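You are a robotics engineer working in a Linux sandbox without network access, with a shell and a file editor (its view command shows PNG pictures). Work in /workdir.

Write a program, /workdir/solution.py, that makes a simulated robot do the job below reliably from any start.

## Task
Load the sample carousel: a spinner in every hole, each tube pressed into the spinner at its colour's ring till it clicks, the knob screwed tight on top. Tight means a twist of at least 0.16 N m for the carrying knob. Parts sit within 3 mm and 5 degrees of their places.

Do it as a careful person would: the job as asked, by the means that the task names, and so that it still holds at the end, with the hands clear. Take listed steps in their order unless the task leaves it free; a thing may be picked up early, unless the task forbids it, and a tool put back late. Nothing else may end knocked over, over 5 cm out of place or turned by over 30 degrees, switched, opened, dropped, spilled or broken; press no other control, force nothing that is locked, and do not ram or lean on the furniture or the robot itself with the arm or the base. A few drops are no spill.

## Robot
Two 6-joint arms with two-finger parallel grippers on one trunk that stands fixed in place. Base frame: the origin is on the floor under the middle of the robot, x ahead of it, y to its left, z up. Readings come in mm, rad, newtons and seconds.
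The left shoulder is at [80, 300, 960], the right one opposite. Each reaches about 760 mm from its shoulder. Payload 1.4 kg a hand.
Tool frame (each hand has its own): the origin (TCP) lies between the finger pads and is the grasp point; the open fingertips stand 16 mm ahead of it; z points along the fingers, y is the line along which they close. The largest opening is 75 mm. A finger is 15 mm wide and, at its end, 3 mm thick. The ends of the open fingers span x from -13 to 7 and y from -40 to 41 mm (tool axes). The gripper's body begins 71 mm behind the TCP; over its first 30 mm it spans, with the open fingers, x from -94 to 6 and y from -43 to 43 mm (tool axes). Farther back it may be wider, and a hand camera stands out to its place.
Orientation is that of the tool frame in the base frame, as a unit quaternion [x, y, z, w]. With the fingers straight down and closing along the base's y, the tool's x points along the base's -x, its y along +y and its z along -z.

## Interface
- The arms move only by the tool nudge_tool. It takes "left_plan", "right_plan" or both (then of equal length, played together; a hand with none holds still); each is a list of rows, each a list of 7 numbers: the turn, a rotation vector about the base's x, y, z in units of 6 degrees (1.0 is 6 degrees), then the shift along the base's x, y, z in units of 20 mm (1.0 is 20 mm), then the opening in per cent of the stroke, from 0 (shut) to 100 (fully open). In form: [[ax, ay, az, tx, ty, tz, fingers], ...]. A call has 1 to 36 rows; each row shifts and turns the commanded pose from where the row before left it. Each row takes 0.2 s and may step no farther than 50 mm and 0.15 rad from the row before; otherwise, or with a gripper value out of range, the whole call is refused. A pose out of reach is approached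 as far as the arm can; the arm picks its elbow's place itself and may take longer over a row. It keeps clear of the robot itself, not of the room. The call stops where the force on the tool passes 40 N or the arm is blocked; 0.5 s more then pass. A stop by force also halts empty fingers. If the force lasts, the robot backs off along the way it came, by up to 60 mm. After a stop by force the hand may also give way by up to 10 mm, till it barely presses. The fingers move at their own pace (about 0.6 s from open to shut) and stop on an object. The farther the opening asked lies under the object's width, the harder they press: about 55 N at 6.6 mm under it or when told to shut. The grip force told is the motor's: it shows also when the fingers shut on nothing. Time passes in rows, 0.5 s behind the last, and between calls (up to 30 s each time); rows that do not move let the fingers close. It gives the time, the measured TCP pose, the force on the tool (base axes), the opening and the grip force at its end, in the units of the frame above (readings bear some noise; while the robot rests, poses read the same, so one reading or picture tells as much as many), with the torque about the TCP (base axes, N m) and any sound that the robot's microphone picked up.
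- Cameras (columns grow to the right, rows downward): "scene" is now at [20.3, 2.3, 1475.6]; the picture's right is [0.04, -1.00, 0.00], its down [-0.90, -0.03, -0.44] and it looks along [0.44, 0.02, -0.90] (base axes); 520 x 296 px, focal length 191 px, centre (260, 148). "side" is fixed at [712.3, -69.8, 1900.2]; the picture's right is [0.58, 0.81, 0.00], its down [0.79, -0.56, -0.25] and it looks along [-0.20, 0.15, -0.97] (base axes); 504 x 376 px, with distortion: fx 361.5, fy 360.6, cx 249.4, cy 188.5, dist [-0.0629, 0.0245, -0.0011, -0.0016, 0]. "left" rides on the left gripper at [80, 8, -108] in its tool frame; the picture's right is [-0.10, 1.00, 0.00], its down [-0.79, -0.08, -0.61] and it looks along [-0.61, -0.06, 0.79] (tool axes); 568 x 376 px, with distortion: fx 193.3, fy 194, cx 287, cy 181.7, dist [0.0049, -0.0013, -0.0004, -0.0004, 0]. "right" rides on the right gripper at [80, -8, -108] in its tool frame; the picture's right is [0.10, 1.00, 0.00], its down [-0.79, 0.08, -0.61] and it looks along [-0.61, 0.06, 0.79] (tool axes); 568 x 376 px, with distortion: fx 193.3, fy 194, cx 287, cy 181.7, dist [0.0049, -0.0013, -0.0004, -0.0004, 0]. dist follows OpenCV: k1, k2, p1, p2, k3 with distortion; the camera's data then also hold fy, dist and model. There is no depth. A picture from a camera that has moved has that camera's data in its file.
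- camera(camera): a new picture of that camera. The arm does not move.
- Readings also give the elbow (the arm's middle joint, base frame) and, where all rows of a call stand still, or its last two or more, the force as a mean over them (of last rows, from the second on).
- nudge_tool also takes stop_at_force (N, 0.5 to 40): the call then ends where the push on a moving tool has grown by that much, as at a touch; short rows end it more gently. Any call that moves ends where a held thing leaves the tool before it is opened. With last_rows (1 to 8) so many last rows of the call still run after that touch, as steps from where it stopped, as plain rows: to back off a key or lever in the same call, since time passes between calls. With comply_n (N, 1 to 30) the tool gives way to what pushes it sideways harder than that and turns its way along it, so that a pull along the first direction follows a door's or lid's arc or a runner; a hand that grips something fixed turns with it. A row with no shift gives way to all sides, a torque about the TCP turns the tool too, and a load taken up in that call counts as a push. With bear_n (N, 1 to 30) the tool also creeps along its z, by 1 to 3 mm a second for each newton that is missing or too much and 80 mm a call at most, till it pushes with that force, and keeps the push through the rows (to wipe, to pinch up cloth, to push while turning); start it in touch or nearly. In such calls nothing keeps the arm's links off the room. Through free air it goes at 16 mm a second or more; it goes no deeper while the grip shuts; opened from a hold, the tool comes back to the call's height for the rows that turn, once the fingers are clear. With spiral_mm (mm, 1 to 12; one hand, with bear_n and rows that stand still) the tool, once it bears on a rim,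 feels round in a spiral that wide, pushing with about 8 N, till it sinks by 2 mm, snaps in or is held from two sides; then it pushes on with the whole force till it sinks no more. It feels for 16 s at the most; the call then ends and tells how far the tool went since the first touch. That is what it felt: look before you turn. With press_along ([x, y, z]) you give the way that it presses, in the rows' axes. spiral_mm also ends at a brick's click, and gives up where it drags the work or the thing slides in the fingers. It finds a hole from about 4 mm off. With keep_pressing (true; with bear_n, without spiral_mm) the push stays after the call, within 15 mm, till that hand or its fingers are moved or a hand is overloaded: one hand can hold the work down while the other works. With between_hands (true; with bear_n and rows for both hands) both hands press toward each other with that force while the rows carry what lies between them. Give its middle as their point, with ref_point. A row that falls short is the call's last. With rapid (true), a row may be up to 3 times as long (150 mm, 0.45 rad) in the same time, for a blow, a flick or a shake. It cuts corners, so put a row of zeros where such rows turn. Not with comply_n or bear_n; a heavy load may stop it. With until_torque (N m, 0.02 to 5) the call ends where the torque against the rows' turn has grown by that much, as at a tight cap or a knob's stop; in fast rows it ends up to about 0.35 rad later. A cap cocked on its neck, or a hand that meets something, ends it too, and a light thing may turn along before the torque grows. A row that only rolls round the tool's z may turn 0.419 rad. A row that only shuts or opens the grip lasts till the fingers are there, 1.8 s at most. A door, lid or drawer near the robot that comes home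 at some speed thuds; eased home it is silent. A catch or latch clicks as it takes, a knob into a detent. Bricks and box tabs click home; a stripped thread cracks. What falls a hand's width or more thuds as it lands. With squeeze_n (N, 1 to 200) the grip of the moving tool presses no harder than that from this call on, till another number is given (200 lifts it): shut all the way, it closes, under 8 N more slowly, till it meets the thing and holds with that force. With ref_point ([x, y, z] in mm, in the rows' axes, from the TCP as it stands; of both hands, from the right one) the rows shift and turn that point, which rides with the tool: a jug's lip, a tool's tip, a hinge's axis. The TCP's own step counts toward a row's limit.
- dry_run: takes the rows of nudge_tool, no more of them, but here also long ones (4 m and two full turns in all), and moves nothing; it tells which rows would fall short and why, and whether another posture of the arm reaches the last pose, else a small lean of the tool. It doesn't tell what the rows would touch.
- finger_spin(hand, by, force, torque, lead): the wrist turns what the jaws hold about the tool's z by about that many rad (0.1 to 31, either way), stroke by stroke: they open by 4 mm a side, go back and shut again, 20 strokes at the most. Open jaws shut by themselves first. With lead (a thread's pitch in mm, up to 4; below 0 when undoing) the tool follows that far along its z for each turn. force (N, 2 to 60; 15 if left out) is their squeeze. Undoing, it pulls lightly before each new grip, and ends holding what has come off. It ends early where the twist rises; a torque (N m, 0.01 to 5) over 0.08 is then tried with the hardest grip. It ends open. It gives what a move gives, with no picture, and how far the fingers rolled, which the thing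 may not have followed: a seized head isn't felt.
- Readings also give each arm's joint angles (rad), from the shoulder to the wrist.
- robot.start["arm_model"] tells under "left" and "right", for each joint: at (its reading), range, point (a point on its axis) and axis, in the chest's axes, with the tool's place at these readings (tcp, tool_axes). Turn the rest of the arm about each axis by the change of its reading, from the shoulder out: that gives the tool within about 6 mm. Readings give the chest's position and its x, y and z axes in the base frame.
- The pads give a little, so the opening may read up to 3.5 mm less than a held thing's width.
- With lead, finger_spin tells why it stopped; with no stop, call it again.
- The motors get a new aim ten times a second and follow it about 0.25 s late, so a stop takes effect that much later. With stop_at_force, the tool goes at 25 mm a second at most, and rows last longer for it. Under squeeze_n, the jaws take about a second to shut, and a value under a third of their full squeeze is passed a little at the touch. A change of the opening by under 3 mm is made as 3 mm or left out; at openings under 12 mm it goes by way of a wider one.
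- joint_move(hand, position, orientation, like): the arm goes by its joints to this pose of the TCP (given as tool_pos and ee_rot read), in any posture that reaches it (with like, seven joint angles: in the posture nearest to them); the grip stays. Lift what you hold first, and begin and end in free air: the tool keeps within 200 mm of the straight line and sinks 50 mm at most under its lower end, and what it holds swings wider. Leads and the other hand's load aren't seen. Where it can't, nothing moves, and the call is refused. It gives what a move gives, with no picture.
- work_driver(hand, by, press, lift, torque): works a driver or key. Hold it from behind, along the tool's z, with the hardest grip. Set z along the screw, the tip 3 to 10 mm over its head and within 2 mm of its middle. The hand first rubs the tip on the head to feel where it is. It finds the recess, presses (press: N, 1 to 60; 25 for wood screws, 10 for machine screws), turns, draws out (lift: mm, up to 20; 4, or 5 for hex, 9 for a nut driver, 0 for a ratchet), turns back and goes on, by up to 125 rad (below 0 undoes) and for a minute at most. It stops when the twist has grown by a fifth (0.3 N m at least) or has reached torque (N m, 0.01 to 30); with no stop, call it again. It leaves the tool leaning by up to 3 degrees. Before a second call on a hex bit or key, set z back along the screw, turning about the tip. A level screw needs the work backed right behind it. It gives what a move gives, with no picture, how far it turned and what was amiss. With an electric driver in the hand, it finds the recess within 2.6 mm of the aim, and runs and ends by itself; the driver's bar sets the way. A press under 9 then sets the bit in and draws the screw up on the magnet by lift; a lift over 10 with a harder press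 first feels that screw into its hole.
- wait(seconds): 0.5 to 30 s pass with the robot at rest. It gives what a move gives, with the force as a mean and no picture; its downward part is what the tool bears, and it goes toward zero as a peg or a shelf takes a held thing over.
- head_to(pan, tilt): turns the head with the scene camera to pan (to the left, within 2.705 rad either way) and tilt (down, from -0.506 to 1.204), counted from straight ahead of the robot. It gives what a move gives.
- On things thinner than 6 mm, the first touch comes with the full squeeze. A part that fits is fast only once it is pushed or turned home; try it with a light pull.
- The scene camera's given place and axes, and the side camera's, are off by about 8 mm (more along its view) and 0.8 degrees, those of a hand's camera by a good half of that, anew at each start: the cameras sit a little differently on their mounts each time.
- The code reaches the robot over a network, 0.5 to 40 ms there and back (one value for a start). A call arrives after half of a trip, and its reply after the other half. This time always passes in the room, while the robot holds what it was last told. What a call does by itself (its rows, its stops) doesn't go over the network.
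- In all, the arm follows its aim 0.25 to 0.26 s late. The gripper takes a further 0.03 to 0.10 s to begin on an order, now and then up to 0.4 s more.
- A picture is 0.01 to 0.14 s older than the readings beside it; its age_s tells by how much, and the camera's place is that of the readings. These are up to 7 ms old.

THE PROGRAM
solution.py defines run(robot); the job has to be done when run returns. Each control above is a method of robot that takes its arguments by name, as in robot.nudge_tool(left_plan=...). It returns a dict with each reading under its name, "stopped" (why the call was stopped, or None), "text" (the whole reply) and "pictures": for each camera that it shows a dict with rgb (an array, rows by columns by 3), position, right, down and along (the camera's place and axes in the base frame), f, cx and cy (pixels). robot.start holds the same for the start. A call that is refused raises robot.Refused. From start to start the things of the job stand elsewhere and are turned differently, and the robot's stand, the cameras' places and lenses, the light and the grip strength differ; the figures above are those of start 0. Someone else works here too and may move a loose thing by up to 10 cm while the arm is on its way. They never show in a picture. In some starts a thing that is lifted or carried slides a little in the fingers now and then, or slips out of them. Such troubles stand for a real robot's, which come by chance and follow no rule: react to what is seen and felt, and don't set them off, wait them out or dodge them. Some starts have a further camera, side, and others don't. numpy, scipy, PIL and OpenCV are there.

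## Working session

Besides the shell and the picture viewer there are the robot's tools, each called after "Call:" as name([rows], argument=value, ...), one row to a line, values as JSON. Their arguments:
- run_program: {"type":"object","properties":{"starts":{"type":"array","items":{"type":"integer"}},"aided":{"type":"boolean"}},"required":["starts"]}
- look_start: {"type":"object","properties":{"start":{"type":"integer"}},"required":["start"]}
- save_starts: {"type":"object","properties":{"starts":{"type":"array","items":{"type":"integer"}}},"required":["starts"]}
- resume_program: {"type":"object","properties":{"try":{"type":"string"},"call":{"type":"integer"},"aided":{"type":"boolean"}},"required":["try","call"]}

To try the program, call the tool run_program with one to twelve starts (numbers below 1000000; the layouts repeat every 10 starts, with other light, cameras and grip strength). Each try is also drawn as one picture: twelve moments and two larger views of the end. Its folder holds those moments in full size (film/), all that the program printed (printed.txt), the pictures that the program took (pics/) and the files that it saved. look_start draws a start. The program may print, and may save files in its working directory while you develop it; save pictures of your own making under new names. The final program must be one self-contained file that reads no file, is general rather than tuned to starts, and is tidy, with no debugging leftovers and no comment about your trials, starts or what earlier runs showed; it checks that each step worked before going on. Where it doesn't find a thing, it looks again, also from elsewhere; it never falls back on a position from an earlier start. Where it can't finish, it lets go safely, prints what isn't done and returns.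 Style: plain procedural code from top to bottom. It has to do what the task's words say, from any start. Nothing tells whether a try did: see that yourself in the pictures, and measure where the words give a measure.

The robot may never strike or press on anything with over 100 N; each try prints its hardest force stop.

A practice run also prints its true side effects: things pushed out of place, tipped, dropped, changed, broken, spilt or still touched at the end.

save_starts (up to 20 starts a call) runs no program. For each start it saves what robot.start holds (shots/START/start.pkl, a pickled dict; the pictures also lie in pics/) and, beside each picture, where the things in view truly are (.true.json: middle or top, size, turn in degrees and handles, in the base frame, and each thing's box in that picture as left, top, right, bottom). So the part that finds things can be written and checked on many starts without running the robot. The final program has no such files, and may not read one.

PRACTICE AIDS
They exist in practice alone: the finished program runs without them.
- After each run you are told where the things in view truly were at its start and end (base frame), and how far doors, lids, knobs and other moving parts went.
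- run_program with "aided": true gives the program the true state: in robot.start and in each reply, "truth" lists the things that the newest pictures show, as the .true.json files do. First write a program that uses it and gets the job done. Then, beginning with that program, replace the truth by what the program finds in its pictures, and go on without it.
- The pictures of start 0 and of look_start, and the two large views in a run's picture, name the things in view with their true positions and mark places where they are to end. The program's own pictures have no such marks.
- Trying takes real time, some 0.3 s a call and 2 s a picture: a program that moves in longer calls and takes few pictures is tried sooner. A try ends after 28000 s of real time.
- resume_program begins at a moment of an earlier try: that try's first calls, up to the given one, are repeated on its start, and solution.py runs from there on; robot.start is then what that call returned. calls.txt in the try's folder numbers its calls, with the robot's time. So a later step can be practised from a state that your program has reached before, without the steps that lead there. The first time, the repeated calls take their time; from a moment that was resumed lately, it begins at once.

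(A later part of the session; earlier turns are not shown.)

View /tmp/end_close.png

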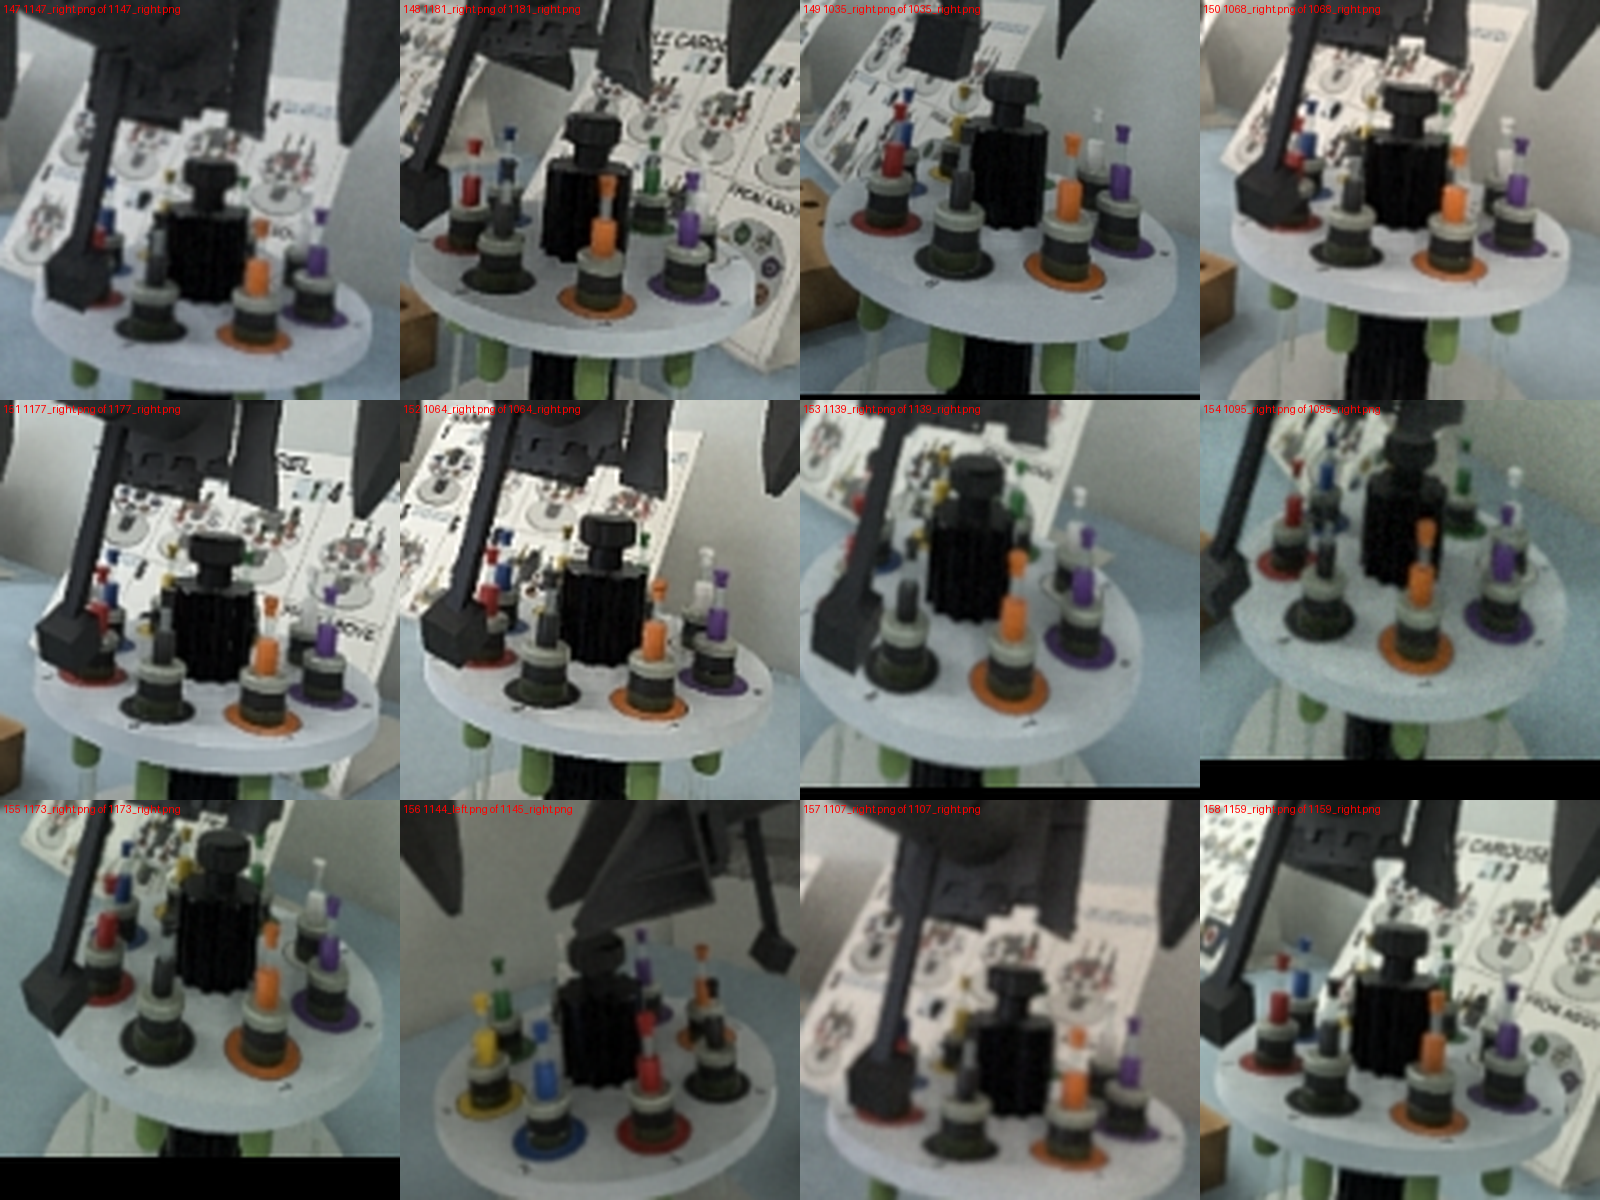

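View /tmp/end_wide.png

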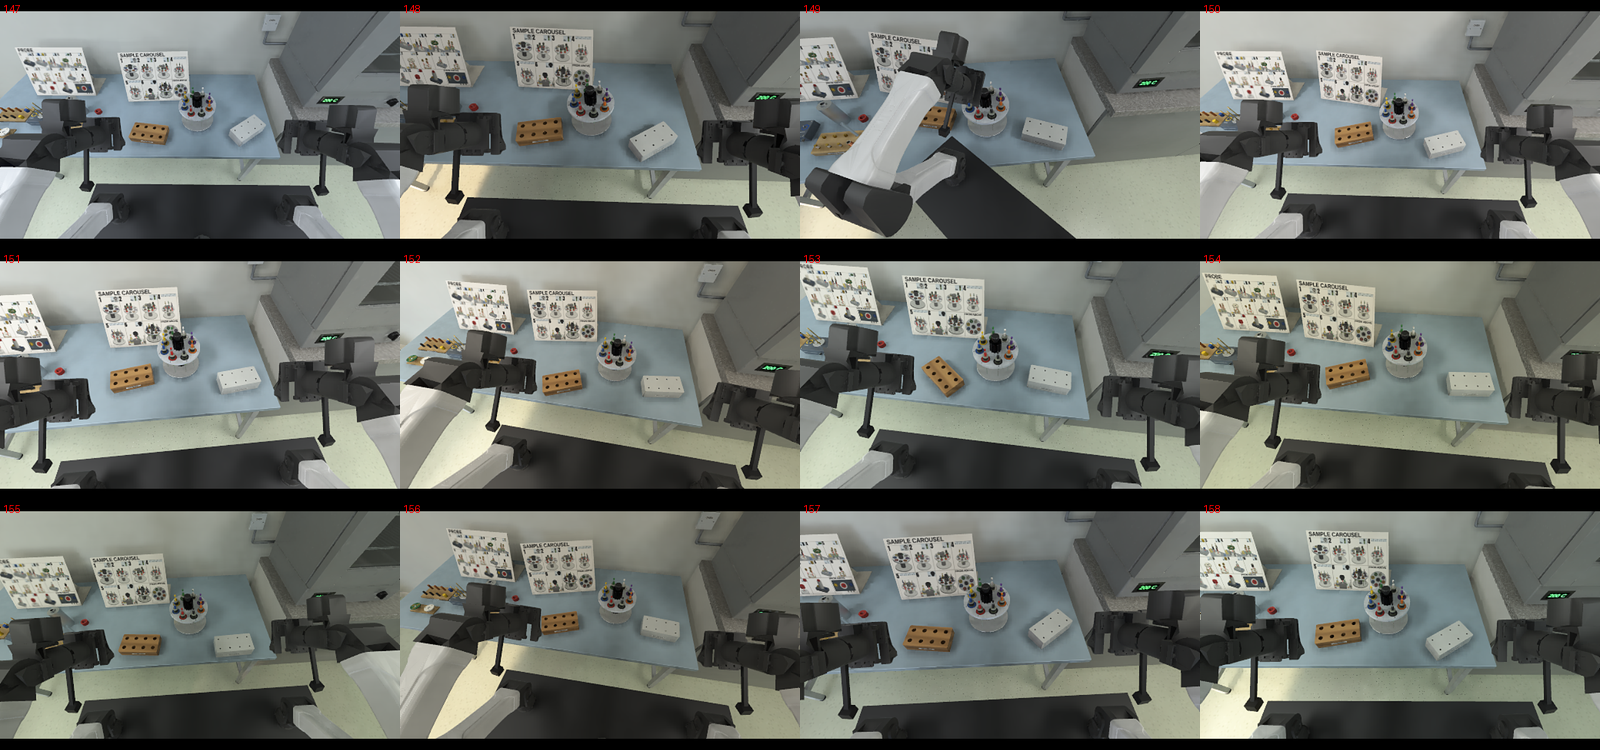

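```bash
cd /workdir && for d in runs/043_start*; do cmp solution.py $d/solution.py; done; echo compared; grep -n "^import\|^from" solution.py; grep -nE "print\(" solution.py; grep -niE "#.*(trial|start [0-9]|earlier run|debug|todo)|truth|pickle|\bopen\(|np\.(load|save)|imwrite|imread" solution.py; sed -n '/^def tight(/,/^def /p' solution.py
```

```text
compared
7:from contextlib import suppress
8:from copy import copy
9:from types import SimpleNamespace
11:import cv2
12:import numpy as np
13:from scipy.optimize import linear_sum_assignment
14:from scipy.spatial import ConvexHull
15:from scipy.spatial.distance import cdist
16:from scipy.spatial.transform import Rotation
2532:        print("The carousel is loaded and its knob is tight.")
2534:        print(f"Stopped, as {setback}. Not done:", "; ".join(step[0] for step in steps))
2542:            print(f"The {hand} arm is not cleared away, as {setback}.")
def tight(s):
    """Whether the knob has resisted in three grips running, or in two if one of them found it firm."""
    return len(s.twists) >= (2 if max(s.twists, default=0) >= FIRM_TWIST else 3)


def knob_cost(s):
```

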